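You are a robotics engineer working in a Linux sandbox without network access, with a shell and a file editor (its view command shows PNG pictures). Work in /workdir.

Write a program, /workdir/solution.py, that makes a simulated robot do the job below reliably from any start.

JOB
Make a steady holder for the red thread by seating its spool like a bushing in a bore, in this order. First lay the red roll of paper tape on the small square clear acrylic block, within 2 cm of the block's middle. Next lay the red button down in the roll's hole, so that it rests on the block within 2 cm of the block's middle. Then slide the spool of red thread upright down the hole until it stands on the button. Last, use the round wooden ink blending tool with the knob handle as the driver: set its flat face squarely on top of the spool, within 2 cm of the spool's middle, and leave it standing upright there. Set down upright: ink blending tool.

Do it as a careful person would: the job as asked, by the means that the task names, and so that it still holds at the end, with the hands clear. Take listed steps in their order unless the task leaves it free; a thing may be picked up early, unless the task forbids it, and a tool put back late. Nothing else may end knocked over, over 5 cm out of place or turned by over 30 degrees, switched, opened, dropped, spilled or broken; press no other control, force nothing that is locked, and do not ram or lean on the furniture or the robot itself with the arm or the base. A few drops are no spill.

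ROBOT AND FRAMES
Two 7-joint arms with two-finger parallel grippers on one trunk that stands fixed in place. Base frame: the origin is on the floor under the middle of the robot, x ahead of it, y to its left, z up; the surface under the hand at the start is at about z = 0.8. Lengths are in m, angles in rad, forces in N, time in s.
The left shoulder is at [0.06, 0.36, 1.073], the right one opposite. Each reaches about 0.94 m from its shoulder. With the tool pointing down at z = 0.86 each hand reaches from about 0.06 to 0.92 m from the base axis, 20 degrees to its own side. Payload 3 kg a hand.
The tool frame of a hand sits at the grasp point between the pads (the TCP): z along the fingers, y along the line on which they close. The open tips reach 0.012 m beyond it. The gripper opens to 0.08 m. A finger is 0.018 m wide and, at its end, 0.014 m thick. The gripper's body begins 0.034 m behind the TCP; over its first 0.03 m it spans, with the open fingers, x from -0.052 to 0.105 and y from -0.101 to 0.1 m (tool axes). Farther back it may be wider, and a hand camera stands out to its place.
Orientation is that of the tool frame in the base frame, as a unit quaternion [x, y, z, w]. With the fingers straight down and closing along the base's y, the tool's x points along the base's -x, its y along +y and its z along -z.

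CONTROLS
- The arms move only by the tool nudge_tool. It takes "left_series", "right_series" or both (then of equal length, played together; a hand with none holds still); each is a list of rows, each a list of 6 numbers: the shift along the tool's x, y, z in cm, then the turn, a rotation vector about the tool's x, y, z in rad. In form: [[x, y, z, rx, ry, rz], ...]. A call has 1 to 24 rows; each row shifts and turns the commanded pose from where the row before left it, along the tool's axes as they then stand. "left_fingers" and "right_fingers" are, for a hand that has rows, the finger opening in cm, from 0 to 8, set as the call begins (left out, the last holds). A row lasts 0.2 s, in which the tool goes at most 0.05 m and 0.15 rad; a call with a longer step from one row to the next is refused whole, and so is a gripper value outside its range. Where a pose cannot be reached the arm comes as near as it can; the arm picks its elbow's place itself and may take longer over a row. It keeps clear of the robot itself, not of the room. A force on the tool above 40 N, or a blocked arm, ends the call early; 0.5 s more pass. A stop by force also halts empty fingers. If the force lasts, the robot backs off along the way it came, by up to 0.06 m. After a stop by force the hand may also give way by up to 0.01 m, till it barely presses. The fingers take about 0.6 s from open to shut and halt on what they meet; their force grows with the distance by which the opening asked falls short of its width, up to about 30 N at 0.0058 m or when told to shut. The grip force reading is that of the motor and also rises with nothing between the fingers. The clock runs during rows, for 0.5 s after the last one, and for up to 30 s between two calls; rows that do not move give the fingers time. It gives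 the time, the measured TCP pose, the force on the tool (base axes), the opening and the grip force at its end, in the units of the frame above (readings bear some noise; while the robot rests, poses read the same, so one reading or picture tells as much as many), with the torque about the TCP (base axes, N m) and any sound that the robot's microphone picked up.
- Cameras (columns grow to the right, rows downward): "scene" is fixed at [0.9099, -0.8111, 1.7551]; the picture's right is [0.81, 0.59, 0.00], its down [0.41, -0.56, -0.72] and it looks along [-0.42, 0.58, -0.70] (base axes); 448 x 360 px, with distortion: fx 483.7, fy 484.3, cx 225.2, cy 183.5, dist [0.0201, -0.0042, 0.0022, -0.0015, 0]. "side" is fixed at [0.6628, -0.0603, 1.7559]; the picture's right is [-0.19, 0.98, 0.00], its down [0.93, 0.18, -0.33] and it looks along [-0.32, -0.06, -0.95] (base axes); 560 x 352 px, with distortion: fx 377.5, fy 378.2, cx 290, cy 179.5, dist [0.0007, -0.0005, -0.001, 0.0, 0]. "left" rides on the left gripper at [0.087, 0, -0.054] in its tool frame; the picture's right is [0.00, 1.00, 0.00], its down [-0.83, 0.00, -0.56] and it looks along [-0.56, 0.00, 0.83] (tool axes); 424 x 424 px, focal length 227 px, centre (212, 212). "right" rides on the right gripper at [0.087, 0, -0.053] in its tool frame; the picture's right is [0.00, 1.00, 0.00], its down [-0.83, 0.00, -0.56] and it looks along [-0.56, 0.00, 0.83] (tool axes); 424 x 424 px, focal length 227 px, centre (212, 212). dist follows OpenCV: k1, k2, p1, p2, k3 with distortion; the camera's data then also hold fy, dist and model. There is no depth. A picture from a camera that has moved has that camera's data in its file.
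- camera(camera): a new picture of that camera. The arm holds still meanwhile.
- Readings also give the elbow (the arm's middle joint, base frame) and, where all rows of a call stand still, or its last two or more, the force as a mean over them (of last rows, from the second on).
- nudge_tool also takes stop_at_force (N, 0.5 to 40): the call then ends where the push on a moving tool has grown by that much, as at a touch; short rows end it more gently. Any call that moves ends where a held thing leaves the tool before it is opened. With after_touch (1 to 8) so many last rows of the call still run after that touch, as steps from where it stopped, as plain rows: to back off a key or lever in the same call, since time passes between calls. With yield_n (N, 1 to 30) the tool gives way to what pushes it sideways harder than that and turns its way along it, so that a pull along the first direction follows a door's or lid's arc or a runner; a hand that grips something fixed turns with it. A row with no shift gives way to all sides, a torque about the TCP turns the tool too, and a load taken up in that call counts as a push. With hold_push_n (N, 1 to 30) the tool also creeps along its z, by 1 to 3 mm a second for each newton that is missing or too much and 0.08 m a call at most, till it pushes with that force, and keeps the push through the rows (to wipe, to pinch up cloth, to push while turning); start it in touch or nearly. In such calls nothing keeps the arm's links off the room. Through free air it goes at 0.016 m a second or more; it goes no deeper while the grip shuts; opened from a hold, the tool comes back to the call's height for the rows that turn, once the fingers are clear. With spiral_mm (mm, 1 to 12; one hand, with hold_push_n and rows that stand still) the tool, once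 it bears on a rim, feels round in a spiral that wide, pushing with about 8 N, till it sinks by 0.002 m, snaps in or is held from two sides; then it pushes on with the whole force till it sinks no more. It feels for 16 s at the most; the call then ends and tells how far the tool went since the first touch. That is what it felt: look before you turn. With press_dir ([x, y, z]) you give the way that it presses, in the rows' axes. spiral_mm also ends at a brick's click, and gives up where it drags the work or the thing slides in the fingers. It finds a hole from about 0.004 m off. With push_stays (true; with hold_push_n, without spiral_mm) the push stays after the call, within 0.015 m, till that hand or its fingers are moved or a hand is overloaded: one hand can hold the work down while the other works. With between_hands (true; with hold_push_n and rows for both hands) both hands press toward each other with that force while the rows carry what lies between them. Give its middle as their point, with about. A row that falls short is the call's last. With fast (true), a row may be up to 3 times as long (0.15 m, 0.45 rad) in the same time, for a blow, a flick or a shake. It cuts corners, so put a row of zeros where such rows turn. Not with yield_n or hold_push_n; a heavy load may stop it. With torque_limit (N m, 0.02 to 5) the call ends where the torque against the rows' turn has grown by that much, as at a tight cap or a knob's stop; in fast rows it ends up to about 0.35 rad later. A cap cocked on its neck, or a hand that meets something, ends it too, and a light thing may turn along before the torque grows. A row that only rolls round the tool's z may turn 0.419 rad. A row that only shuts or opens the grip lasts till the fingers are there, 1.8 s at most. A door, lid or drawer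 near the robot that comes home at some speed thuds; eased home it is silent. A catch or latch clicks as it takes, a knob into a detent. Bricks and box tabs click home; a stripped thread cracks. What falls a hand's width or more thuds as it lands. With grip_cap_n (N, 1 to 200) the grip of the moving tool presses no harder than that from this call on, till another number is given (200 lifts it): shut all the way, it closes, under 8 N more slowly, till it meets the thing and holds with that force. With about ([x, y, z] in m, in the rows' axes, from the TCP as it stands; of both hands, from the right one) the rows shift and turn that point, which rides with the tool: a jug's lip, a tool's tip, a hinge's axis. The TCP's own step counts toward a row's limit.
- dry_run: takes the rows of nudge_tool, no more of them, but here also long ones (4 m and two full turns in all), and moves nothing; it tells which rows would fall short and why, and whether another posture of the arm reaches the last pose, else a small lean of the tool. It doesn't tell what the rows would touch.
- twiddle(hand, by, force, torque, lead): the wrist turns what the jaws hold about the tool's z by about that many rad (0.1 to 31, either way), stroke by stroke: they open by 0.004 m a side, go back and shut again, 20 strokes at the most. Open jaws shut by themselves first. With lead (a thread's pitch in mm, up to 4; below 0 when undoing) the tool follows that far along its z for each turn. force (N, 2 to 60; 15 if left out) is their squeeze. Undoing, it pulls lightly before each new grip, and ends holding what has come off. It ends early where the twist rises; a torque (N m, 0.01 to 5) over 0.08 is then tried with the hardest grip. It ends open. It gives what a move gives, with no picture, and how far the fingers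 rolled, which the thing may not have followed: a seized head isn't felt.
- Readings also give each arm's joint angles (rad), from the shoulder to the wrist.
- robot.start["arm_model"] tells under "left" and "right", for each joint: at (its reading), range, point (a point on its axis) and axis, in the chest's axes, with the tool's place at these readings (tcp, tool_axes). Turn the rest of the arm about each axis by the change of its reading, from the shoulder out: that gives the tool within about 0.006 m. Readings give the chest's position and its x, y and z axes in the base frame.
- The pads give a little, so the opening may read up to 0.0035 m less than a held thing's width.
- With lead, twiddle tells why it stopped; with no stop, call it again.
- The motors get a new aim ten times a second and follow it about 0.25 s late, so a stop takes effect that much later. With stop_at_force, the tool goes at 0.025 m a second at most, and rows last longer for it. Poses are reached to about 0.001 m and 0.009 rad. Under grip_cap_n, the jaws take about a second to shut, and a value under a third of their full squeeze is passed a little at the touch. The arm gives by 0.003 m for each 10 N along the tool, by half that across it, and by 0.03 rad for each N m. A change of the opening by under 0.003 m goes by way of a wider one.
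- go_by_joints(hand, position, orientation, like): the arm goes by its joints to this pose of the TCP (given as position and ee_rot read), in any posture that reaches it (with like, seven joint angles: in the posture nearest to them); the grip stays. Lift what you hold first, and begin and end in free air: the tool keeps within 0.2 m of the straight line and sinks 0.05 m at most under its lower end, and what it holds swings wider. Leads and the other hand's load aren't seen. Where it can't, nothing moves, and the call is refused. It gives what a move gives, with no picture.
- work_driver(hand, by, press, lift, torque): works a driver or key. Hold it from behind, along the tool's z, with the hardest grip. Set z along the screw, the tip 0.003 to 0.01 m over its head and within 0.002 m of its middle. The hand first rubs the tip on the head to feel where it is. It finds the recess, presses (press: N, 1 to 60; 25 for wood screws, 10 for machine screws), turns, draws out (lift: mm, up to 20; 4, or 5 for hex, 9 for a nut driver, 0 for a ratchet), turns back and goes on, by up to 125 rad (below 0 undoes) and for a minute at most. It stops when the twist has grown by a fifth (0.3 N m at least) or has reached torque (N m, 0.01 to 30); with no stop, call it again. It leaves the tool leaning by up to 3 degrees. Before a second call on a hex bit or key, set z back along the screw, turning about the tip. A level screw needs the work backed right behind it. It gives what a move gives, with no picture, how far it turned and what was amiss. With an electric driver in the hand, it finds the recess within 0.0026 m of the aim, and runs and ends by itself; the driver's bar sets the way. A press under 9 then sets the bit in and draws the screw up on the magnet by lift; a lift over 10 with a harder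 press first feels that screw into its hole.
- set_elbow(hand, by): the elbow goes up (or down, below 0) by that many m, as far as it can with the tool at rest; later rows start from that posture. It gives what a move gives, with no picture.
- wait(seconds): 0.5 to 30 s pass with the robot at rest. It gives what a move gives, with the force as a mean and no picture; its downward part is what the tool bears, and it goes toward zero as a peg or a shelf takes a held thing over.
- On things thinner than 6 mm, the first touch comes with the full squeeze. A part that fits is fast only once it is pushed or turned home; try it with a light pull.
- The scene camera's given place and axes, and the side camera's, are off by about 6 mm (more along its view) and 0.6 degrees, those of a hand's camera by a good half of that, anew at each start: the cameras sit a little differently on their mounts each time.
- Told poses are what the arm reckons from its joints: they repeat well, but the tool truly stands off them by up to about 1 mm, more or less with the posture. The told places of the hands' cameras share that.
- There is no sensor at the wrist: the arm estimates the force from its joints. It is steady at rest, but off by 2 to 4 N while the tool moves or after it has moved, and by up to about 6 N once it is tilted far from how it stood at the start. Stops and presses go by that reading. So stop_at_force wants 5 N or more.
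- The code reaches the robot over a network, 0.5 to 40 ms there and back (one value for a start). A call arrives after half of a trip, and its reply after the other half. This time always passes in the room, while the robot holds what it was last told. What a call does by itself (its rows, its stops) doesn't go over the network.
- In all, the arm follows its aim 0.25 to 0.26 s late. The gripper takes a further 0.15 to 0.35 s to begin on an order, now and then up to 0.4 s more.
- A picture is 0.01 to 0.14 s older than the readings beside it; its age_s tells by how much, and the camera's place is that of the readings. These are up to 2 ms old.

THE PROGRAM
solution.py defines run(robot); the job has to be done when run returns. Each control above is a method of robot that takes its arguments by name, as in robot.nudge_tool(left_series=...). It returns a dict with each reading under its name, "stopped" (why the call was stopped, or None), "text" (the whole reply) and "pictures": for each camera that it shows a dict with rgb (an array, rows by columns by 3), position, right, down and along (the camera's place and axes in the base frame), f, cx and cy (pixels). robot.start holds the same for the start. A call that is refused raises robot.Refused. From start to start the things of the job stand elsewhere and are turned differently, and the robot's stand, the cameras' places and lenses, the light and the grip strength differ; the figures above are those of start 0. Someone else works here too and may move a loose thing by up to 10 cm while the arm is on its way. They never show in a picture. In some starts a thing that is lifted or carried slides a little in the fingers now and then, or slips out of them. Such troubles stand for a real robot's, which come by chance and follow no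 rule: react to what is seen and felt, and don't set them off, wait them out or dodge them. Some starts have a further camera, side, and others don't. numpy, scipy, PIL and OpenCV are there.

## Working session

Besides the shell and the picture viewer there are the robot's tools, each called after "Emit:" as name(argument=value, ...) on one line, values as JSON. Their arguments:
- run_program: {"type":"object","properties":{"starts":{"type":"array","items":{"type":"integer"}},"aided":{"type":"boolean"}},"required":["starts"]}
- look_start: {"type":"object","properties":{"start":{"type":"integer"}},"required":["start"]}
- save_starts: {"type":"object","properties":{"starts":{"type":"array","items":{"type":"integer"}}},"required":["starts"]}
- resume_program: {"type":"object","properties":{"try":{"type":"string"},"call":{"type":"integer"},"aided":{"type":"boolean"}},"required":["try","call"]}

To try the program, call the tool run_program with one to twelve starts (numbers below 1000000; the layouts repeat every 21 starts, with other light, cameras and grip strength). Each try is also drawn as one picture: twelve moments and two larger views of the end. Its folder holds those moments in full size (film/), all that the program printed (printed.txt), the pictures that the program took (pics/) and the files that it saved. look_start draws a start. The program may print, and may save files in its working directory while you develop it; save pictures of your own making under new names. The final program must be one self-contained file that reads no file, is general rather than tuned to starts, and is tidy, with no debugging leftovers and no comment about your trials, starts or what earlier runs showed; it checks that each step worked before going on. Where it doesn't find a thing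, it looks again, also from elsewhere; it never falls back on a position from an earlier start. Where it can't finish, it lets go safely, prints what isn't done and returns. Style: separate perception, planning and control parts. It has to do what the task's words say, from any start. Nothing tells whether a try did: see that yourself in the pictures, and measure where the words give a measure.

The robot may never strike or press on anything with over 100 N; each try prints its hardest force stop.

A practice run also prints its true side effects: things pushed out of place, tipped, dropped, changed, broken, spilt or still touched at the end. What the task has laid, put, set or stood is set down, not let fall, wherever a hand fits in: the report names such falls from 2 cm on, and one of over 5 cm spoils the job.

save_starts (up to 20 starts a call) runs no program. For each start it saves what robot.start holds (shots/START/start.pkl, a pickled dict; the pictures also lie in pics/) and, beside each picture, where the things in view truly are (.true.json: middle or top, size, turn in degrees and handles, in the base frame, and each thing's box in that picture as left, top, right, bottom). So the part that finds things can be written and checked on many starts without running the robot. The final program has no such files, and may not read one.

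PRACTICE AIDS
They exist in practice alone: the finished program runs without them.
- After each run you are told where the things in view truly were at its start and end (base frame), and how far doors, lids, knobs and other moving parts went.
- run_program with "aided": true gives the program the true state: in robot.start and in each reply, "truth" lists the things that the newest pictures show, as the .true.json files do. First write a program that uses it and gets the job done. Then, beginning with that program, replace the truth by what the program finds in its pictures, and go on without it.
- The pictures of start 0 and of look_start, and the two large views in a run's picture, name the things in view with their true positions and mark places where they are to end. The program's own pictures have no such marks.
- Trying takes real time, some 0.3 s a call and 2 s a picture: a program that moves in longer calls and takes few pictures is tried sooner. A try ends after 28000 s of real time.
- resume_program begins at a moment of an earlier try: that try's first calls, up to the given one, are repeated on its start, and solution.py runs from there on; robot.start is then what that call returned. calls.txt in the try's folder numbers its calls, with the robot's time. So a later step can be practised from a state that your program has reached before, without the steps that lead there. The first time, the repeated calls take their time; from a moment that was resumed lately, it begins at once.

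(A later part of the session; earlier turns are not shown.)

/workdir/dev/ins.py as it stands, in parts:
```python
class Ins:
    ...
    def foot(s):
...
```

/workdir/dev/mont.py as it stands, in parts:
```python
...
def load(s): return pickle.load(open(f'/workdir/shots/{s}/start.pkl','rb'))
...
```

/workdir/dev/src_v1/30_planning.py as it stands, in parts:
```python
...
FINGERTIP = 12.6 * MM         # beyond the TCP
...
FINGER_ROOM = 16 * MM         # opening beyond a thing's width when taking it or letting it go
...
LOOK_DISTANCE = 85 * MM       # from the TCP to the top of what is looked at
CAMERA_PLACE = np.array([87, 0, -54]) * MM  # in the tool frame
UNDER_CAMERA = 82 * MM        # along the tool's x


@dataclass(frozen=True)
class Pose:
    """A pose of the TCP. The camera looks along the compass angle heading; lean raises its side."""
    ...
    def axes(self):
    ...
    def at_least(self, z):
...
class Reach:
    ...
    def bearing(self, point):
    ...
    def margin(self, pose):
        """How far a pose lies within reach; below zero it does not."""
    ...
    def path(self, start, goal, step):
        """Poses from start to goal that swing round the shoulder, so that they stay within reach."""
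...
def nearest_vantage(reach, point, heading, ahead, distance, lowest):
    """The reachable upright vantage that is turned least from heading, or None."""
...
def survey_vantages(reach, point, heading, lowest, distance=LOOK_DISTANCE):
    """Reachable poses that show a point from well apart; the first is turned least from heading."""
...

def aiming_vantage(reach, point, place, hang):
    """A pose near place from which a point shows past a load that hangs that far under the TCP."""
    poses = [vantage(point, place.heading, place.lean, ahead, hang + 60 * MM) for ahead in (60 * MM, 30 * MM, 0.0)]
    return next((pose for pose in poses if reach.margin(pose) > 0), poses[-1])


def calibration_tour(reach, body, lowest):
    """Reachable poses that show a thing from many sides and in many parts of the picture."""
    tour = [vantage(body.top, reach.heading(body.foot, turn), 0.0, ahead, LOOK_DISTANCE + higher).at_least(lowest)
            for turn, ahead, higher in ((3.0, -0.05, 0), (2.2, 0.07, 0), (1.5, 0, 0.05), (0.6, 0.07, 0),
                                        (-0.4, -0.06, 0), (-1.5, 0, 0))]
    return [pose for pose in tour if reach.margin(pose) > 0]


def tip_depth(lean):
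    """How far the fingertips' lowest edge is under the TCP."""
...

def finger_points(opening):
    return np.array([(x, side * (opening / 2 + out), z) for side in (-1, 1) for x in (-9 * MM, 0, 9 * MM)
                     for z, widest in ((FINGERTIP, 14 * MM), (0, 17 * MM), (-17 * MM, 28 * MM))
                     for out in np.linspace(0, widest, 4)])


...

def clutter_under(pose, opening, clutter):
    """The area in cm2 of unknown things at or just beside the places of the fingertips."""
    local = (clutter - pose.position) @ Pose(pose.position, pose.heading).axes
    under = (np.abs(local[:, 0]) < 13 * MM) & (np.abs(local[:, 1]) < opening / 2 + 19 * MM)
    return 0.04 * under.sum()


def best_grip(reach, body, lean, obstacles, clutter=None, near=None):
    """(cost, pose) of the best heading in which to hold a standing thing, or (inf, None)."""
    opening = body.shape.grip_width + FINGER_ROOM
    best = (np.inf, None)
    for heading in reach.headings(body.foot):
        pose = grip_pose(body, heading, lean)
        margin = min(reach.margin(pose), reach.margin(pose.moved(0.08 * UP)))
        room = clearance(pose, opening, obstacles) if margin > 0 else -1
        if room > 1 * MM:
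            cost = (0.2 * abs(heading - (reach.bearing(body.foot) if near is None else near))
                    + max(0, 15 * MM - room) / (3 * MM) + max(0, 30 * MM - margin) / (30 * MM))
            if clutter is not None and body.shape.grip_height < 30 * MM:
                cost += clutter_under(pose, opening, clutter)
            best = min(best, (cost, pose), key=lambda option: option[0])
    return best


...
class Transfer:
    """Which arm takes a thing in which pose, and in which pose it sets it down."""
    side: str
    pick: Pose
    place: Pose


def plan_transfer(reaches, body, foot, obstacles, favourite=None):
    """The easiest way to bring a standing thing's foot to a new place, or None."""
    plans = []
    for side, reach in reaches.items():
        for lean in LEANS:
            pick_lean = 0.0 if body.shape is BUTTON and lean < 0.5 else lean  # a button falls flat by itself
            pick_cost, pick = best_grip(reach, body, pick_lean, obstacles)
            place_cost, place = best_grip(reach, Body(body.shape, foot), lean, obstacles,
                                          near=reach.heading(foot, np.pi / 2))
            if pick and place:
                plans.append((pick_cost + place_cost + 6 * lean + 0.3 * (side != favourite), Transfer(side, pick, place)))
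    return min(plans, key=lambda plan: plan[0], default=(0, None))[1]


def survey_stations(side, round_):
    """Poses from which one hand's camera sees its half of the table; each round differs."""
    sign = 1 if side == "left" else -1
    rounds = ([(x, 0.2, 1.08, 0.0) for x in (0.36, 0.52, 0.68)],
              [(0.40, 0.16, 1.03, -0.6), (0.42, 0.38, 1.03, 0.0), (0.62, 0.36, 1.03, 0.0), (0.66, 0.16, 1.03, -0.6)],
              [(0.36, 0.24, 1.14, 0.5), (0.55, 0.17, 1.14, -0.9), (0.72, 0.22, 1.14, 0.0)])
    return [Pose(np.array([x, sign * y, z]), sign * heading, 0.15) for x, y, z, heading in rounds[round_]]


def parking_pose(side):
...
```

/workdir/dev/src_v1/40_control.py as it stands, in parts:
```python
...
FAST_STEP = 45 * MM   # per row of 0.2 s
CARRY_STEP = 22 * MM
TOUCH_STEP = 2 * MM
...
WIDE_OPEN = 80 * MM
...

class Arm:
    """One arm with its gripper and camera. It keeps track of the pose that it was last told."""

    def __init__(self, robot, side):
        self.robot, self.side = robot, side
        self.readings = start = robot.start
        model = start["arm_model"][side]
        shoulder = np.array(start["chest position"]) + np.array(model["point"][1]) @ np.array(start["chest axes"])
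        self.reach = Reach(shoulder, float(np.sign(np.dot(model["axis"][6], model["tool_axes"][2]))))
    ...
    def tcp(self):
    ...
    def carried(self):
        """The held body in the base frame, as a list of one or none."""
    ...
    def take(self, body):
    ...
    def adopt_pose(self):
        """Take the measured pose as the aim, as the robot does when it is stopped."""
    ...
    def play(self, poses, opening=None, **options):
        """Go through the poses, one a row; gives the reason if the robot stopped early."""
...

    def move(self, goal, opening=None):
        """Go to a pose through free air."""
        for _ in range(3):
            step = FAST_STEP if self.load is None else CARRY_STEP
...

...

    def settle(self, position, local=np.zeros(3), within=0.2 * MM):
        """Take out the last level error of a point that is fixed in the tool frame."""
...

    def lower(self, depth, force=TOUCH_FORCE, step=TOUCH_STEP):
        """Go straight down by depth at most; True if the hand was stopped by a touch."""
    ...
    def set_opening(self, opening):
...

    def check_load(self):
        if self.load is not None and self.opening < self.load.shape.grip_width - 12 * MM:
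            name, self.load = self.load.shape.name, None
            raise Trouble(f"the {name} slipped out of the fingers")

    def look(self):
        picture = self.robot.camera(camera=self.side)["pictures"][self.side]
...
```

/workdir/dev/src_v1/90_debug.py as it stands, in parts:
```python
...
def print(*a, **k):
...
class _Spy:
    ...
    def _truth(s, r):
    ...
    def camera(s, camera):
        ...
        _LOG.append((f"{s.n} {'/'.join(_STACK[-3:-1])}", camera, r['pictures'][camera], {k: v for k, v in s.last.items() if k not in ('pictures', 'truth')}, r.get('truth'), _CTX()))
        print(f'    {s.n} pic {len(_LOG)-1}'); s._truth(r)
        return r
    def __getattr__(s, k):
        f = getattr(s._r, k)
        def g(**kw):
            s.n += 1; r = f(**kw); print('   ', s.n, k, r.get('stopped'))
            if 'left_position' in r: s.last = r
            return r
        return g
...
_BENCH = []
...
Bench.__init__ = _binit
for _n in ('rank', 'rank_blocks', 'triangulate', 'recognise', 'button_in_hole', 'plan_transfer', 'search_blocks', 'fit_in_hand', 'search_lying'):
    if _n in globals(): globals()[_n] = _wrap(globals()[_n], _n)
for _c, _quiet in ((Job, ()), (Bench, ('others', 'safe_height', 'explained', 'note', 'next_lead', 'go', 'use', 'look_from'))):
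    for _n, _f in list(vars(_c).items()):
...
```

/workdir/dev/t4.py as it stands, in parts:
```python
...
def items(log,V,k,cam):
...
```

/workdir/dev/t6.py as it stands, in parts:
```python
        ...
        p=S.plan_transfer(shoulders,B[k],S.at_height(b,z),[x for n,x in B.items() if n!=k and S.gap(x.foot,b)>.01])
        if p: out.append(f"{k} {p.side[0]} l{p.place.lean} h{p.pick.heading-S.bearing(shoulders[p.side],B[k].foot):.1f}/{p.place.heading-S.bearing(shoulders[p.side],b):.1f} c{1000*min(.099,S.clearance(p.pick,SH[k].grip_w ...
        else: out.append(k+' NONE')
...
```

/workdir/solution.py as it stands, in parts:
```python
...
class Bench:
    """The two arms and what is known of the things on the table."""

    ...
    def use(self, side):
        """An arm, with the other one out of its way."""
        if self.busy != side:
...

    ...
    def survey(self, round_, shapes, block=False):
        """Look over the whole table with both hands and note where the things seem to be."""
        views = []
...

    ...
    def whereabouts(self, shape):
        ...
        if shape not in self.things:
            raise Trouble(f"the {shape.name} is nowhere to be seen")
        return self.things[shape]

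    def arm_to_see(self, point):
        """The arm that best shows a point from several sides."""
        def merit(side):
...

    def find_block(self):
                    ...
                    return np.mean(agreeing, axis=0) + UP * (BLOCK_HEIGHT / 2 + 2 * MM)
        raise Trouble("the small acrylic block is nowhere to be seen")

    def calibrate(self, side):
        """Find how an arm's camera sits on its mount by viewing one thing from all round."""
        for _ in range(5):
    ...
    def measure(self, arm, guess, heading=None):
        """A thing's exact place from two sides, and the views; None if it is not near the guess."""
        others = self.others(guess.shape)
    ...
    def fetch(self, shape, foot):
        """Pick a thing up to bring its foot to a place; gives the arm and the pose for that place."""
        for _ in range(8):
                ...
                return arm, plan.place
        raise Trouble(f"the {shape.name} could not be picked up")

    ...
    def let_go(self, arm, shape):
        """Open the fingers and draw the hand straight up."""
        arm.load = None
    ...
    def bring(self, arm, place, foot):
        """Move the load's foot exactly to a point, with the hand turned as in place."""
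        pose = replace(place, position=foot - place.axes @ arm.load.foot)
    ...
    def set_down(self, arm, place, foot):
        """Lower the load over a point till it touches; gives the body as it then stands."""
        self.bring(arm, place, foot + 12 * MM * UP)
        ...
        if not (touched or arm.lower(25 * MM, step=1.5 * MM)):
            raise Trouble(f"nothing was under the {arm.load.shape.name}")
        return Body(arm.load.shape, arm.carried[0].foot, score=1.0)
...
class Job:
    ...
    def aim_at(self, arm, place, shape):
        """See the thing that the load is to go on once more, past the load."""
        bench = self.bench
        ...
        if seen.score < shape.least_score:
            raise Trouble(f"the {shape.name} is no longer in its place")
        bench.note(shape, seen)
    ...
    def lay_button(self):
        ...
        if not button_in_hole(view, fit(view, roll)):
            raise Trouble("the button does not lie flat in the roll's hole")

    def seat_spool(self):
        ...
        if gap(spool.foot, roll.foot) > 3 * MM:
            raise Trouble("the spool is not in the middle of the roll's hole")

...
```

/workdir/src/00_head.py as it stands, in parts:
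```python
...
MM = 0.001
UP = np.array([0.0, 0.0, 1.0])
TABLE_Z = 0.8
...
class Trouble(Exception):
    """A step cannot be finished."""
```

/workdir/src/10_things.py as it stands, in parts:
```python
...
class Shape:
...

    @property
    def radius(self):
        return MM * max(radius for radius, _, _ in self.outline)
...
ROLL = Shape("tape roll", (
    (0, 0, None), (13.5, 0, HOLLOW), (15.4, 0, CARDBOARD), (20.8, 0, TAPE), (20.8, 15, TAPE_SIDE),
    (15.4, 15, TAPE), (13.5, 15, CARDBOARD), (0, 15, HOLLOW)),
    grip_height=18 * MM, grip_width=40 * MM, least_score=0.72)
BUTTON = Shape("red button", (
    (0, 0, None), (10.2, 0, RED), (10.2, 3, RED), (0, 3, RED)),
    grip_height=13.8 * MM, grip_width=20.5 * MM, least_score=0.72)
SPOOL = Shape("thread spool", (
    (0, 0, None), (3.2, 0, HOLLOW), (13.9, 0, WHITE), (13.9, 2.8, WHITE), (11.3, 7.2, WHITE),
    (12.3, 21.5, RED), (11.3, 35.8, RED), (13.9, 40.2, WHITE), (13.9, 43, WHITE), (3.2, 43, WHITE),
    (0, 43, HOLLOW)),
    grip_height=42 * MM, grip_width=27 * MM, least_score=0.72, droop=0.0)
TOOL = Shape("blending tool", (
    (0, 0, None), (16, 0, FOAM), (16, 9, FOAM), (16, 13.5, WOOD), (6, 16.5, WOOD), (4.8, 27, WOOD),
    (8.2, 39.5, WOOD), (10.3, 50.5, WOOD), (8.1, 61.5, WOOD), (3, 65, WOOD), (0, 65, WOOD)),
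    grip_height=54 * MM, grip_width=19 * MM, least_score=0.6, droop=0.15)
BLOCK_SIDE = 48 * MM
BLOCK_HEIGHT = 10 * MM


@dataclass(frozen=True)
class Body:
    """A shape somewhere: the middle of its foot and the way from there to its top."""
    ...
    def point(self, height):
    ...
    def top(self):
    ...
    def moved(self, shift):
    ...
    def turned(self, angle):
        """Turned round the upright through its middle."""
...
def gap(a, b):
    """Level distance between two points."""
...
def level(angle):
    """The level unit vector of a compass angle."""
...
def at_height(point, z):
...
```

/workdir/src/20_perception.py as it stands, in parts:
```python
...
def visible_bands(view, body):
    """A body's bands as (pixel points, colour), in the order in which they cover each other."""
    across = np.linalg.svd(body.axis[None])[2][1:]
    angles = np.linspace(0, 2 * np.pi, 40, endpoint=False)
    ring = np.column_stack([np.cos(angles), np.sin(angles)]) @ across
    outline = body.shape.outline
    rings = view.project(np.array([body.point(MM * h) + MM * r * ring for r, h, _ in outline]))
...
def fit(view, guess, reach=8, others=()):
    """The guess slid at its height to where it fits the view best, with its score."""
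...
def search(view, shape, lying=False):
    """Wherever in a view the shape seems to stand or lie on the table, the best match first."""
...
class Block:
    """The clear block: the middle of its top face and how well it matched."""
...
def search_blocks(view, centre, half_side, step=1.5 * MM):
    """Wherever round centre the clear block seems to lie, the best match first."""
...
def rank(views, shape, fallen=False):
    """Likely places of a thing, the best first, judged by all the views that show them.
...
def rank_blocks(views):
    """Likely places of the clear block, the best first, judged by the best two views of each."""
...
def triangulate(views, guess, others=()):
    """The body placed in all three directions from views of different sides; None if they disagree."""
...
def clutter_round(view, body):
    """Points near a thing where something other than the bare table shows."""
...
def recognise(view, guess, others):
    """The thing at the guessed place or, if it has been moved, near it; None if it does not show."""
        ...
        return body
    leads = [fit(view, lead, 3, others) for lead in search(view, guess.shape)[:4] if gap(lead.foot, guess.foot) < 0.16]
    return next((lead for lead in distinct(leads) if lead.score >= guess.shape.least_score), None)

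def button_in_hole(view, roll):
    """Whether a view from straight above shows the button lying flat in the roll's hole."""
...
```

```bash
cd /workdir && python3 - <<'E'
def sub(f,a,b):
    s=open(f).read(); assert s.count(a)==1,(f,a,s.count(a)); open(f,'w').write(s.replace(a,b))
def between(f,a,b,new):
    s=open(f).read(); i=s.index(a); j=s.index(b,i) if b else len(s); open(f,'w').write(s[:i]+new+s[j:])

f='src/30_planning.py'
sub(f,'''UNDER_CAMERA = 82 * MM        # along the tool's x
''','''UNDER_CAMERA = 82 * MM        # along the tool's x
CARRY_GAP = 30 * MM           # over the table and its low clutter; a load is kept low in case it slips
PASSING_GAP = 10 * MM         # from the things of the job
''')
between(f,'def aiming_vantage','def calibration_tour','''def aiming_vantages(reach, point, place, load, obstacles):
    """Poses beside a point from which it shows past a load: a low one, then higher ones."""
    poses = []
    for higher in (0.0, 35 * MM, 70 * MM):
        options = [lowest_pass(replace(place, position=point + aside * level(place.heading)), load, obstacles)
                   .moved(higher * UP) for aside in (60 * MM, 45 * MM, 25 * MM, 0.0)]
        poses += [pose for pose in options if reach.margin(pose) > 0][:1]
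    return poses


''')
between(f,'def finger_points','def clutter_under','''def hand_points(pose, opening, load=None):
    """Points on the fingers, under the palm and round the foot of a load (given in the tool frame)."""
    points = [(x, side * (opening / 2 + out), z) for side in (-1, 1) for x in (-9 * MM, 0, 9 * MM)
              for z, widest in ((FINGERTIP, 14 * MM), (0, 17 * MM), (-17 * MM, 28 * MM))
              for out in np.linspace(0, widest, 4)]
    points += product(np.linspace(-0.052, 0.105, 17), np.linspace(-0.1, 0.1, 21), [-34 * MM])
    if load is not None:
        points += list(load.ring(load.shape.radius, 0.0))
    return pose.position + np.array(points) @ pose.axes.T


def clearance(points, obstacles):
    """The least distance from points, come down from above, to the given bodies."""
    least = 1.0
    for body in obstacles:
        spread = np.hypot(*body.axis[:2])
        for radius, height, _ in body.shape.outline:
            centre = body.point(MM * height)
            beside = np.hypot(*(points - centre)[:, :2].T) - MM * radius
            above = points[:, 2] - centre[2] - MM * radius * spread
            least = min(least, np.maximum(beside, above).min())
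    return float(least)


def lowest_pass(pose, load, obstacles):
    """The pose at the least height at which the hand and its load are clear of everything."""
    points = hand_points(pose, load.shape.grip_width, load)
    rise = TABLE_Z + CARRY_GAP - points[:, 2].min()
    while clearance(points + rise * UP, obstacles) < PASSING_GAP:
        rise += 3 * MM
    return pose.moved(rise * UP)


def carry_route(reach, start, goal, load, obstacles):
    """Waypoints that keep a load low and lift it over what is in the way."""
    poses = [lowest_pass(pose, load, obstacles) for pose in [start, *reach.path(start, goal, 14 * MM)]]
    heights = [pose.position[2] for pose in poses]
    floor = min(start.position[2], goal.position[2])
    return [pose.at_least(max(floor, *heights[max(0, index - 1):index + 2])) for index, pose in enumerate(poses)] + [goal]


''')
sub(f,"room = clearance(pose, opening, obstacles) if margin > 0 else -1","room = clearance(hand_points(pose, opening), obstacles) if margin > 0 else -1")
sub(f,'''    pick: Pose
    place: Pose
''','''    pick: Pose
    place: Pose
    foot: np.ndarray  # where the thing is then to stand
''')
sub(f,"Transfer(side, pick, place)))","Transfer(side, pick, place, foot)))")
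sub(f,'''def survey_stations''','''def plan_relay(reaches, body, foot, spots, obstacles):
    """A transfer to one of the spots from which a thing can be brought on to foot, or None."""
    plans = (plan_transfer(reaches, body, spot, obstacles) for spot in spots
             if plan_transfer(reaches, Body(body.shape, spot), foot, obstacles))
    return next(filter(None, plans), None)


def side_grips(reach, body, obstacles):
    """Reachable grips on a lying thing that have its top toward the camera, the most useful first."""
    ends = [body] if body.shape.droop else [body, body.turned(np.pi)]
    for lean, lying, turns in product((-0.26, -0.1, 0.05), ends, (0, -1, 1)):
        heading = np.arctan2(-lying.axis[1], -lying.axis[0]) + 2 * np.pi * turns
        pose = Pose(lying.point(body.shape.grip_height), heading, lean).at_least(body.ground + tip_depth(lean) + 1.2 * MM)
        room = clearance(hand_points(pose, body.shape.grip_width + FINGER_ROOM), obstacles)
        if min(reach.margin(pose), reach.margin(pose.moved(0.08 * UP))) > 0 and room > 1 * MM:
            yield pose, lying


def plan_righting(reaches, body, spots, obstacles):
    """A transfer that tips a lying thing up onto one of the spots, and the body as it is taken."""
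    lean = max(lean for lean in np.arange(0.8, 1.26, 0.05)
               if hand_points(Pose(body.shape.grip_height * UP, 0.0, lean), 0.0)[:, 2].min() > 10 * MM)
    plans = []
    for side, reach in reaches.items():
        for (pick, lying), spot, turn in product(list(side_grips(reach, body, obstacles))[:1], spots, (2.8, 2.4, 2.0)):
            place = Pose(spot + body.shape.grip_height * UP, reach.heading(spot, turn), lean)
            room = clearance(hand_points(place, body.shape.grip_width + FINGER_ROOM), obstacles)
            if min(reach.margin(place), reach.margin(place.moved(0.08 * UP))) > 0 and room > PASSING_GAP:
                plans.append((pick.lean, Transfer(side, pick, place, spot), lying))
    return min(plans, key=lambda plan: plan[0], default=(0, None, None))[1:]


def free_spots(home, taken):
    """Places on the table clear of the taken points: a thing's home, then places between the arms."""
    spots = [np.array([x, y, TABLE_Z]) for x in (0.42, 0.48, 0.36) for y in (0.0, 0.08, -0.08, 0.16, -0.16)]
    return [spot for spot in [home, *spots] if spot is not None
            and all(gap(spot, point) > (40 * MM if spot is home else 70 * MM) for point in taken)]


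def survey_stations''')

f='src/10_things.py'
sub(f,'''    @property
    def middle(self):''','''    def ring(self, radius, height):
        """Points on a circle round the axis."""
        return self.point(height) + radius * CIRCLE @ np.linalg.svd(self.axis[None])[2][1:]

    @property
    def middle(self):''')
sub(f,'''BLOCK_HEIGHT = 10 * MM
''','''BLOCK_HEIGHT = 10 * MM
CIRCLE = np.array([(np.cos(angle), np.sin(angle)) for angle in np.radians(np.arange(0, 360, 9))])
''')
f='src/20_perception.py'
sub(f,'''    across = np.linalg.svd(body.axis[None])[2][1:]
    angles = np.linspace(0, 2 * np.pi, 40, endpoint=False)
    ring = np.column_stack([np.cos(angles), np.sin(angles)]) @ across
    outline''','''    ring = body.ring(1.0, 0.0) - body.foot
    outline''')
sub(f,'''    leads = [fit(view, lead, 3, others) for lead in search(view, guess.shape)[:4] if gap(lead.foot, guess.foot) < 0.16]
''','''    leads = [fit(view, lead, 3, others) for lead in search(view, guess.shape) if gap(lead.foot, guess.foot) < 0.16]
''')

f='src/40_control.py'
sub(f,"CARRY_STEP = 22 * MM","CARRY_STEP = 16 * MM")
between(f,'    def move(self, goal','    def settle','''    def move(self, *waypoints, opening=None):
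        """Go through poses in free air."""
        goal = waypoints[-1]
        for _ in range(3):
            step = FAST_STEP if self.load is None else CARRY_STEP
            poses = [pose for start, end in zip([self.aim, *waypoints], waypoints) for pose in self.reach.path(start, end, step)]
            stopped = self.play(poses, opening)
            turn = Rotation.from_matrix(goal.axes.T @ self.axes).magnitude()
            if not stopped and np.linalg.norm(self.tcp - goal.position) < 4 * MM and turn < 0.025:
                return self.check_load()
            self.adopt_pose()
            self.check_load()
            if stopped:
                raise Trouble(f"the {self.side} arm was stopped ({stopped})")
            waypoints = [goal]
        raise Trouble(f"the {self.side} arm cannot reach {goal.position.round(3)}")

    def travel(self, goal, height, opening=None):
        """Go to a pose by way of a safe height of the TCP."""
        if self.aim.position[2] < height - 2 * MM:
            self.move(self.aim.at_least(height))
        self.move(goal.at_least(height), opening=opening)
        if goal.position[2] < height:
            self.move(goal)

''')
between(f,'    def check_load','    def look','''    def check_load(self):
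        if self.load is not None and self.opening < self.load.shape.grip_width - 12 * MM:
            body, self.load = self.carried[0], None
            raise Slipped(body)

''')
sub(f,'''class Arm:''','''class Slipped(Trouble):
    """A load has left the fingers; body is where it would have been had it stayed."""

    def __init__(self, body):
        super().__init__(f"the {body.shape.name} slipped out of the fingers")
        self.body = body


class Arm:''')
E
cat > src/50_bench.py <<'E'


# =====================================================================================
# Looking and handling
# =====================================================================================

SHAPES = (ROLL, BUTTON, SPOOL, TOOL)
SURVEY_ROUNDS = 3
HEADROOM = 10 * MM  # between the empty hand and the tallest thing


class Bench:
    """The two arms and what is known of the things on the table."""

    def __init__(self, robot):
        self.arms = {side: Arm(robot, side) for side in ("left", "right")}
        self.reaches = {side: arm.reach for side, arm in self.arms.items()}
        self.busy = None    # the side of the arm that is over the table while the other is parked
        self.things = {}    # shape: body, as last seen
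        self.traces = {}    # shape: the point near which a thing went missing
        self.homes = {}     # shape: where a thing last stood on the table
        self.leads = {shape: [] for shape in SHAPES}  # further places where a thing may be
        self.fallen = set()  # shapes that may no longer stand as they did
        self.block = None   # the middle of the block's top face
        self.block_leads = []

    def others(self, shape):
        return [body for body in self.things.values() if body.shape is not shape]

    def spots_for(self, shape):
        taken = [body.middle for body in self.others(shape)] + ([] if self.block is None else [self.block])
        return free_spots(self.homes.get(shape), taken)

    # ----- moving -----

    def safe_height(self, arm):
        """The height of the TCP at which the empty hand passes over everything."""
        tallest = max([TABLE_Z + TOOL.height] + [body.top[2] for body in self.things.values()])
        hang = max(tip_depth(0.6), arm.aim.position[2] - hand_points(arm.aim, 0.0)[:, 2].min())
        return tallest + hang + HEADROOM

    def go(self, arm, pose, opening=None):
        if arm.load is None:
            arm.travel(pose, self.safe_height(arm), opening)
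        else:
            arm.move(*carry_route(arm.reach, arm.aim, pose, arm.load, self.others(arm.load.shape)))

    def use(self, side):
        """An arm, with the other one out of its way."""
        if self.busy != side:
            for other in self.arms.values():
                if other.side != side:
                    self.go(other, parking_pose(other.side))
            self.busy = side
        return self.arms[side]

    def look_from(self, arm, pose):
        self.go(arm, pose, WIDE_OPEN)
        return arm.look()

    def arm_to_see(self, point):
        """The arm that best shows a point from several sides."""
        def merit(side):
            reach = self.reaches[side]
            return min(3, len(survey_vantages(reach, point, reach.bearing(point), 0.0))), side == self.busy
        return self.use(max(self.arms, key=merit))

    def views_round(self, point):
        """Up to three views of the table round a point, from different sides."""
        arm = self.arm_to_see(point)
        poses = survey_vantages(arm.reach, point, arm.reach.bearing(point), self.safe_height(arm), 0.14)
        return [self.look_from(arm, pose) for pose in poses[:3]]

    # ----- finding -----

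    def survey(self, round_, shapes, block=False):
        """Look over the whole table with both hands and note where the things seem to be."""
        views = []
        arms = sorted(self.arms.values(), key=lambda arm: arm.side != self.busy)
        self.busy = None
        for stations in zip(*(survey_stations(arm.side, round_) for arm in arms)):
            for arm, station in zip(arms, stations):
                self.go(arm, station, 0.0)
            views += [arm.look() for arm in arms]
        for shape in shapes:
            self.leads[shape] = self.leads_in(views, shape)[:3]
            self.follow_lead(shape)
        if block:
            self.block_leads = rank_blocks(views)[:4]

    def leads_in(self, views, shape):
        """Likely places of a thing, except where another thing was seen more surely."""
        return [lead for lead in rank(views, shape, shape in self.fallen)
                if not any(gap(lead.middle, other.middle) < 15 * MM and other.score > lead.score for other in self.others(shape))]

    def follow_lead(self, shape):
        if self.leads[shape]:
            self.things[shape] = self.leads[shape].pop(0)

    def lose(self, body, fallen=False):
        """Note that a thing is not where it was thought to be."""
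        self.things.pop(body.shape, None)
        self.traces[body.shape] = at_height(body.middle, TABLE_Z)
        if fallen:
            self.fallen.add(body.shape)

    def whereabouts(self, shape):
        """The likeliest place of a thing. One that is missing is sought near by, then everywhere."""
        if shape not in self.things and shape in self.traces:
            leads = self.leads_in(self.views_round(self.traces.pop(shape)), shape)
            self.leads[shape][:0] = [lead for lead in leads[:2] if lead.score > shape.least_score - 0.05]
        if shape not in self.things:
            self.follow_lead(shape)
        for round_ in range(SURVEY_ROUNDS):
            if shape not in self.things:
                self.survey(round_, [shape])
        if shape not in self.things:
            raise Trouble(f"the {shape.name} is nowhere to be seen")
        return self.things[shape]

    def find_block(self):
        """Find the block and confirm it from close by."""
        if self.block is not None:
            self.block_leads.insert(0, Block(self.block, 1.0))
        for round_ in range(SURVEY_ROUNDS):
            if not self.block_leads:
                self.survey(round_, [], block=True)
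            while self.block_leads:
                lead = self.block_leads.pop(0).middle
                sightings = [block for view in self.views_round(lead) for block in search_blocks(view, lead, 0.12)[:1]]
                best = max(sightings, key=lambda block: block.score, default=None)
                agreeing = [block.middle for block in sightings if gap(block.middle, best.middle) < 15 * MM]
                if len(agreeing) > 1 and best.score > 0.75:
                    self.block = np.mean(agreeing, axis=0) + UP * (BLOCK_HEIGHT / 2 + 2 * MM)
                    return self.block
        raise Trouble("the small acrylic block is nowhere to be seen")

    def calibrate(self, arm):
        """Find how an arm's camera sits on its mount by viewing one thing from all round."""
        tours = [(body, calibration_tour(arm.reach, body, self.safe_height(arm)))
                 for body in self.things.values() if body.shape is not TOOL and not body.lying]
        body, tour = max(tours, key=lambda option: len(option[1]) - (option[0].shape is BUTTON), default=(None, []))
        if len(tour) < 4:
            raise Trouble(f"the {arm.side} camera has nothing to be calibrated on")
        views, others = [], self.others(body.shape)
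        for pose in tour:
            views.append(self.look_from(arm, pose))
            seen = recognise(views[-1], body, others)
            if seen is None:
                return self.lose(body)
            if gap(seen.foot, body.foot) > 20 * MM:
                return self.note(seen)
        arm.camera.calibrated = all(arm.camera.calibrate([(view, fit(view, body, 14, others)) for view in views])
                                    for _ in range(2))
        if not arm.camera.calibrated:
            self.note(seen)

    def note(self, body):
        self.things[body.shape] = body

    def measure(self, arm, guess, heading=None):
        """A thing's exact place from two sides, and the views; None if it is not near the guess."""
        others = self.others(guess.shape)
        heading = arm.aim.heading if heading is None else heading
        summit = at_height(guess.middle, max(guess.top[2], guess.middle[2]))
        views = []
        for pose in survey_vantages(arm.reach, summit, heading, self.safe_height(arm))[:3]:
            views.append(self.look_from(arm, pose))
            for earlier in views[:-1]:
                body = triangulate([earlier, views[-1]], guess, others)
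                if body is not None:
                    self.note(body)
                    return body, [earlier, views[-1]]
        return None, views

    # ----- handling -----

    def plan(self, body, foot):
        """The next transfer on a thing's way to a place, and the body as it is then taken."""
        others = self.others(body.shape)
        if body.lying:
            return plan_righting(self.reaches, body, self.spots_for(body.shape), others)
        return (plan_transfer(self.reaches, body, foot, others, self.busy)
                or plan_relay(self.reaches, body, foot, self.spots_for(body.shape), others)), body

    def fetch(self, shape, foot):
        """Pick a thing up to bring its foot to a place; gives the arm and the pose for that place."""
        refuted = []
        for _ in range(12):
            guess = self.whereabouts(shape)
            plan = self.plan(guess, foot)[0]
            if plan is None:
                self.things.pop(shape)
                continue
            arm = self.use(plan.side)
            if not arm.camera.calibrated:
                self.calibrate(arm)
                continue
            body, views = self.measure(arm, guess, plan.pick.heading)
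            if body is None:
                self.lose(guess)
                if any(gap(guess.middle, point) < 20 * MM for point in refuted):
                    self.traces.pop(shape)
                refuted.append(guess.middle)
                continue
            plan, body = self.plan(body, foot)
            if plan is None or plan.side != arm.side:
                continue
            pick = plan.pick
            if not body.lying:
                pick = best_grip(arm.reach, body, pick.lean, self.others(shape), clutter_round(views[0], body))[1]
                if abs(body.foot[2] - TABLE_Z) < 6 * MM:
                    self.homes[shape] = body.foot
            if self.grasp(arm, body, pick):
                if plan.foot is foot:
                    return arm, plan.place
                self.release(arm, self.set_down(arm, plan.place, plan.foot))
        raise Trouble(f"the {shape.name} could not be picked up")

    def grasp(self, arm, body, pose):
        """Close the fingers round a measured thing; False if that fails."""
        shape, others = body.shape, self.others(body.shape)
        pose = pose.moved(UP * max(0.0, TABLE_Z - body.ground))
        summit = body.ground + (2 * shape.radius if body.lying else shape.height)
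        self.go(arm, pose.at_least(summit + tip_depth(pose.lean) + 10 * MM), shape.grip_width + FINGER_ROOM)
        arm.settle(pose.position, within=0.6 * MM)
        still = fit(arm.look(), body, 4, others)
        if gap(still.foot, body.foot) > 3 * MM or still.score < 0.6 * shape.least_score:
            return False
        arm.lower(arm.tcp[2] - pose.position[2] - 4 * MM, step=4 * MM)
        if arm.tcp[2] < pose.position[2] + 7 * MM:
            arm.settle(pose.position, within=0.6 * MM)
            arm.lower(arm.tcp[2] - pose.position[2], step=1 * MM)
        if abs(arm.tcp[2] - pose.position[2]) < 1.5 * MM:
            arm.set_opening(0.0)
            if abs(arm.opening - shape.grip_width) < 3.5 * MM:
                closing = arm.axes[:, 1]
                arm.take(body.moved(closing * ((arm.tcp - body.point(shape.grip_height)) @ closing)))
                self.things.pop(shape)
                return True
        self.let_go(arm, shape)
        return False

    def let_go(self, arm, shape):
        """Open the fingers and draw the hand straight up."""
        arm.load = None
        arm.set_opening(shape.grip_width + FINGER_ROOM)
        arm.move(arm.aim.at_least(self.safe_height(arm)))

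    def bring(self, arm, place, foot):
        """Move the load's foot exactly to a point, with the hand turned as in place."""
        self.go(arm, replace(place, position=foot - place.axes @ arm.load.foot))
        arm.settle(foot, arm.load.foot)

    def set_down(self, arm, place, foot):
        """Lower the load over a point till it touches; gives the body as it then stands."""
        self.bring(arm, place, foot + 14 * MM * UP)
        touched = arm.lower(10 * MM)
        if not touched:
            arm.settle(foot, arm.load.foot)
            if not arm.lower(25 * MM, step=1.5 * MM):
                raise Trouble(f"nothing was under the {arm.load.shape.name}")
        return Body(arm.load.shape, at_height(arm.carried[0].foot, foot[2]), score=1.0)

    def release(self, arm, body):
        self.note(body)
        self.let_go(arm, body.shape)

    def put_back(self):
        """Set whatever is held down on a free spot."""
        for arm in self.arms.values():
            for body in arm.carried:
                arm.adopt_pose()
                for spot in self.spots_for(body.shape):
                    place = best_grip(arm.reach, Body(body.shape, spot), arm.aim.lean, self.others(body.shape),
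                                      near=arm.aim.heading)[1]
                    if place is not None:
                        self.release(arm, self.set_down(arm, place, spot))
                        break
E
cat > src/60_job.py <<'E'


# =====================================================================================
# The job
# =====================================================================================

MOST_TROUBLES = 10
PUSH_FORCE = 20.0


class Job:
    """The four steps. Each has an action and a check that raises Trouble unless its result holds."""

    def __init__(self, robot):
        self.bench = Bench(robot)
        self.steps = (("lay the roll on the block", self.lay_roll, self.check_roll),
                      ("lay the button in the roll's hole", self.lay_button, self.check_button),
                      ("slide the spool into the roll", self.seat_spool, self.check_spool),
                      ("stand the tool on the spool", self.stand_tool, self.check_tool))
        self.done = 0

    def views_of(self, arm, place, point):
        """Views of the point to which a load is to go, taken one by one as they are needed."""
        bench = self.bench
        for pose in aiming_vantages(arm.reach, point, place, arm.load, bench.others(arm.load.shape)):
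            yield bench.look_from(arm, pose)

    def aim_at(self, arm, place, shape):
        """See the thing that the load is to go on once more, past the load."""
        target = self.bench.things[shape]
        for view in self.views_of(arm, place, target.top):
            seen = fit(view, target, 10, self.bench.others(shape))
            if seen.score >= shape.least_score:
                self.bench.note(seen)
                return seen
        raise Trouble(f"the {shape.name} is no longer in its place")

    def inspect(self, shape, support):
        """Measure a thing that should stand on a point; gives it and the views."""
        bench = self.bench
        guess = bench.things.get(shape, Body(shape, support))
        body, views = bench.measure(bench.arm_to_see(support), guess)
        if body is None:
            bench.lose(guess, fallen=True)
            raise Trouble(f"the {shape.name} does not stand where it was set")
        if gap(body.foot, support) > 10 * MM or abs(body.foot[2] - support[2]) > 20 * MM:
            raise Trouble(f"the {shape.name} is off its place")
        return body, views

    def lay_roll(self):
        bench = self.bench
        block = bench.find_block()
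        arm, place = bench.fetch(ROLL, block)
        sightings = (found for view in self.views_of(arm, place, block) for found in search_blocks(view, block, 15 * MM))
        if not any(found.score > 0.6 for found in sightings):
            raise Trouble("the block is no longer in its place")
        bench.release(arm, bench.set_down(arm, place, block))

    def check_roll(self):
        roll = self.inspect(ROLL, self.bench.block)[0]
        if abs(roll.foot[2] - self.bench.block[2]) > 5 * MM:
            raise Trouble("the block is not under the roll")

    def lay_button(self):
        """The fingers do not fit into the hole, so the button is let go with their tips at its rim."""
        bench = self.bench
        arm, place = bench.fetch(BUTTON, bench.things[ROLL].top)
        roll = self.aim_at(arm, place, ROLL)
        bench.bring(arm, place, roll.top + UP * (tip_depth(place.lean) + 1.5 * MM + (place.axes @ arm.load.foot)[2]))
        bench.let_go(arm, BUTTON)

    def check_button(self):
        bench = self.bench
        roll = bench.things[ROLL]
        arm = bench.arm_to_see(roll.top)
        pose = nearest_vantage(arm.reach, roll.top, arm.aim.heading, UNDER_CAMERA, LOOK_DISTANCE, bench.safe_height(arm))
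        view = bench.look_from(arm, pose)
        if not button_in_hole(view, fit(view, roll)):
            bench.lose(Body(BUTTON, roll.foot), fallen=True)
            raise Trouble("the button does not lie flat in the roll's hole")

    def seat_spool(self):
        bench = self.bench
        arm, place = bench.fetch(SPOOL, bench.things[ROLL].top)
        roll = self.aim_at(arm, place, ROLL)
        spool = bench.set_down(arm, place, roll.top)
        start = arm.aim
        arm.lower(13 * MM, force=PUSH_FORCE, step=1 * MM)
        arm.move(start)
        bench.release(arm, spool)

    def check_spool(self):
        bench = self.bench
        spool, views = self.inspect(SPOOL, bench.things[ROLL].top)
        roll = triangulate(views, bench.things[ROLL], [spool])
        if roll is None or gap(spool.foot, roll.foot) > 3 * MM:
            raise Trouble("the spool is not in the middle of the roll's hole")
        bench.note(roll)

    def stand_tool(self):
        bench = self.bench
        arm, place = bench.fetch(TOOL, bench.things[SPOOL].top)
        spool = self.aim_at(arm, place, SPOOL)
        bench.release(arm, bench.set_down(arm, place, spool.top))

    def check_tool(self):
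        self.inspect(TOOL, self.bench.things[SPOOL].top)

    def recover(self, trouble):
        """Free the hands, and go back to an earlier step if its result no longer holds."""
        if isinstance(trouble, Slipped):
            self.bench.lose(trouble.body, fallen=True)
        self.bench.put_back()

    def run(self):
        self.bench.survey(0, (ROLL, SPOOL, TOOL, BUTTON), block=True)
        trouble = None
        for _ in range(MOST_TROUBLES):
            try:
                if trouble:
                    self.recover(trouble)
                for _, act, check in self.steps[self.done:]:
                    act()
                    check()
                    self.done += 1
                return
            except Trouble as error:
                print("Trying again:", error)
                trouble = error


def run(robot):
    job = Job(robot)
    job.run()
    for arm in job.bench.arms.values():
        job.bench.go(arm, parking_pose(arm.side))
    print("steps done:", job.done)
E
python3 - <<'E'
f='/workdir/src/90_debug.py'
s=open(f).read()
s=s.replace("""print(f'    {s.n} pic {len(_LOG)-1}'); s._truth(r)
""","""print(f'    {s.n} pic {len(_LOG)-1}'); s._truth(r)
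        if _BENCH and camera in _BENCH[0].arms:
            arm = _BENCH[0].arms[camera]
            for b in arm.carried:
                for t in r.get('truth') or []:
                    d = np.array(t['centre']) - b.middle
                    if t['name'] in _SHORT and np.linalg.norm(d) < 0.03: print('  HAND', b.shape.name, 'true-believed (tool mm)', (d @ arm.axes * 1000).round(1), 'tilt', t['tilt'])
""")
s=s.replace("'note', 'next_lead', 'go', 'use', 'look_from'","'note', 'follow_lead', 'go', 'use', 'look_from', 'spots_for', 'plan', 'arm_to_see', 'views_round'").replace("((Job, ())","((Job, ('views_of',))").replace("'search_lying'","'plan_righting', 'plan_relay'")
open(f,'w').write(s)
E
dev/build.sh && sed -i 's/shoulders=dict.*/shoulders=dict(left=S.Reach(np.array([.06,.36,1.073]),-1.),right=S.Reach(np.array([.06,-.36,1.073]),1.))/; s/S.bearing(shoulders\[p.side\],/shoulders[p.side].bearing(/g; s/S.clearance(p.pick,SH\[k\].grip_width+.016,/S.clearance(S.hand_points(p.pick,SH[k].grip_width+.016),/' dev/t6.py && cd dev && time python3 t6.py
```

```text
1462 ../solution.py
0 roll l l0.0 h0.0/-1.6 c99 | button r l0.0 h0.0/1.6 c99 | spool l l0.0 h-2.1/-1.6 c15 | tool l l0.0 h0.0/-1.6 c99
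1 roll r l0.0 h2.1/1.6 c9 | button r l0.0 h0.0/1.6 c99 | spool r l0.0 h-0.5/1.6 c19 | tool r l0.0 h0.0/1.6 c99
2 roll r l0.0 h0.0/1.6 c50 | button r l0.0 h0.0/1.6 c99 | spool r l0.0 h1.3/1.6 c18 | tool r l0.0 h0.0/1.6 c99
3 roll r l0.0 h0.0/1.6 c49 | button l l0.0 h0.0/-1.6 c90 | spool l l0.0 h0.0/-1.6 c99 | tool l l0.0 h0.0/-1.6 c99
4 roll r l0.0 h-0.8/1.6 c16 | button r l0.0 h0.0/1.6 c99 | spool l l0.0 h0.0/-1.6 c86 | tool r l0.0 h0.0/1.6 c99
5 roll r l0.0 h-0.3/1.6 c15 | button r l0.0 h1.8/1.6 c12 | spool l l0.0 h0.0/-1.6 c99 | tool l l0.0 h0.0/-1.6 c48
6 roll l l0.0 h0.0/-1.6 c97 | button l l0.0 h0.0/-1.6 c99 | spool r l0.0 h3.1/1.6 c21 | tool l l0.0 h0.0/-1.6 c99
7 roll l l0.42 h0.0/-3.1 c21 | button l l0.42 h0.0/-3.1 c99 | spool l l0.42 h0.0/-3.1 c39 | tool l l0.42 h0.0/-3.1 c99
8 roll l l0.25 h-1.6/-1.6 c17 | button r l0.0 h0.0/1.6 c99 | spool l l0.0 h0.0/-1.6 c34 | tool l l0.0 h0.0/-1.6 c99
9 roll l l0.0 h0.0/-1.6 c78 | button r l0.0 h0.0/1.6 c99 | spool r l0.0 h1.6/1.6 c22 | tool l l0.0 h0.0/-1.6 c99
10 roll l l0.0 h0.0/-1.6 c39 | button l l0.0 h0.0/-1.6 c29 | spool l l0.0 h0.0/-1.6 c27 | tool l l0.0 h0.0/-1.6 c99
11 roll l l0.0 h0.0/-1.6 c52 | button l l0.0 h0.0/-1.6 c99 | spool l l0.0 h-1.0/-1.6 c16 | tool l l0.0 h0.0/-1.6 c99
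12 roll l l0.0 h0.0/-1.6 c49 | button l l0.0 h0.0/-1.6 c77 | spool l l0.0 h0.0/-1.6 c70 | tool l l0.0 h0.0/-1.6 c99
13 roll r l0.0 h0.0/1.6 c49 | button l l0.0 h0.0/-1.6 c99 | spool l l0.0 h0.0/-1.6 c82 | tool r l0.0 h0.0/1.6 c99
14 roll l l0.0 h0.0/-1.6 c99 | button r l0.0 h0.0/1.6 c99 | spool r l0.0 h1.6/1.6 c23 | tool l l0.0 h0.0/-1.6 c99
15 roll l l0.0 h-1.3/-1.6 c9 | button l l0.0 h0.0/-1.6 c99 | spool l l0.0 h-1.8/-1.6 c31 | tool l l0.0 h0.0/-1.6 c99
16 roll l l0.0 h0.0/-1.6 c64 | button l l0.0 h0.0/-1.6 c17 | spool l l0.0 h0.0/-1.6 c99 | tool l l0.0 h0.0/-1.6 c99
17 roll l l0.0 h0.0/-1.6 c78 | button l l0.0 h0.0/-1.6 c87 | spool r l0.0 h0.0/1.6 c41 | tool l l0.0 h0.0/-1.6 c99
18 roll r l0.0 h0.0/1.6 c23 | button r l0.0 h0.0/1.6 c79 | spool l l0.0 h0.0/-1.6 c99 | tool l l0.0 h0.0/-1.6 c99
19 roll l l0.0 h0.0/-1.6 c34 | button r l0.0 h0.0/1.6 c99 | spool l l0.0 h0.0/-1.6 c84 | tool l l0.0 h0.0/-1.6 c99
20 roll l l0.0 h0.0/-1.6 c16 | button l l0.0 h0.0/-1.6 c99 | spool l l0.0 h0.0/-1.6 c99 | tool l l0.0 h0.0/-1.6 c99
real	0m12.815s
user	0m12.372s
sys	0m0.184s
```

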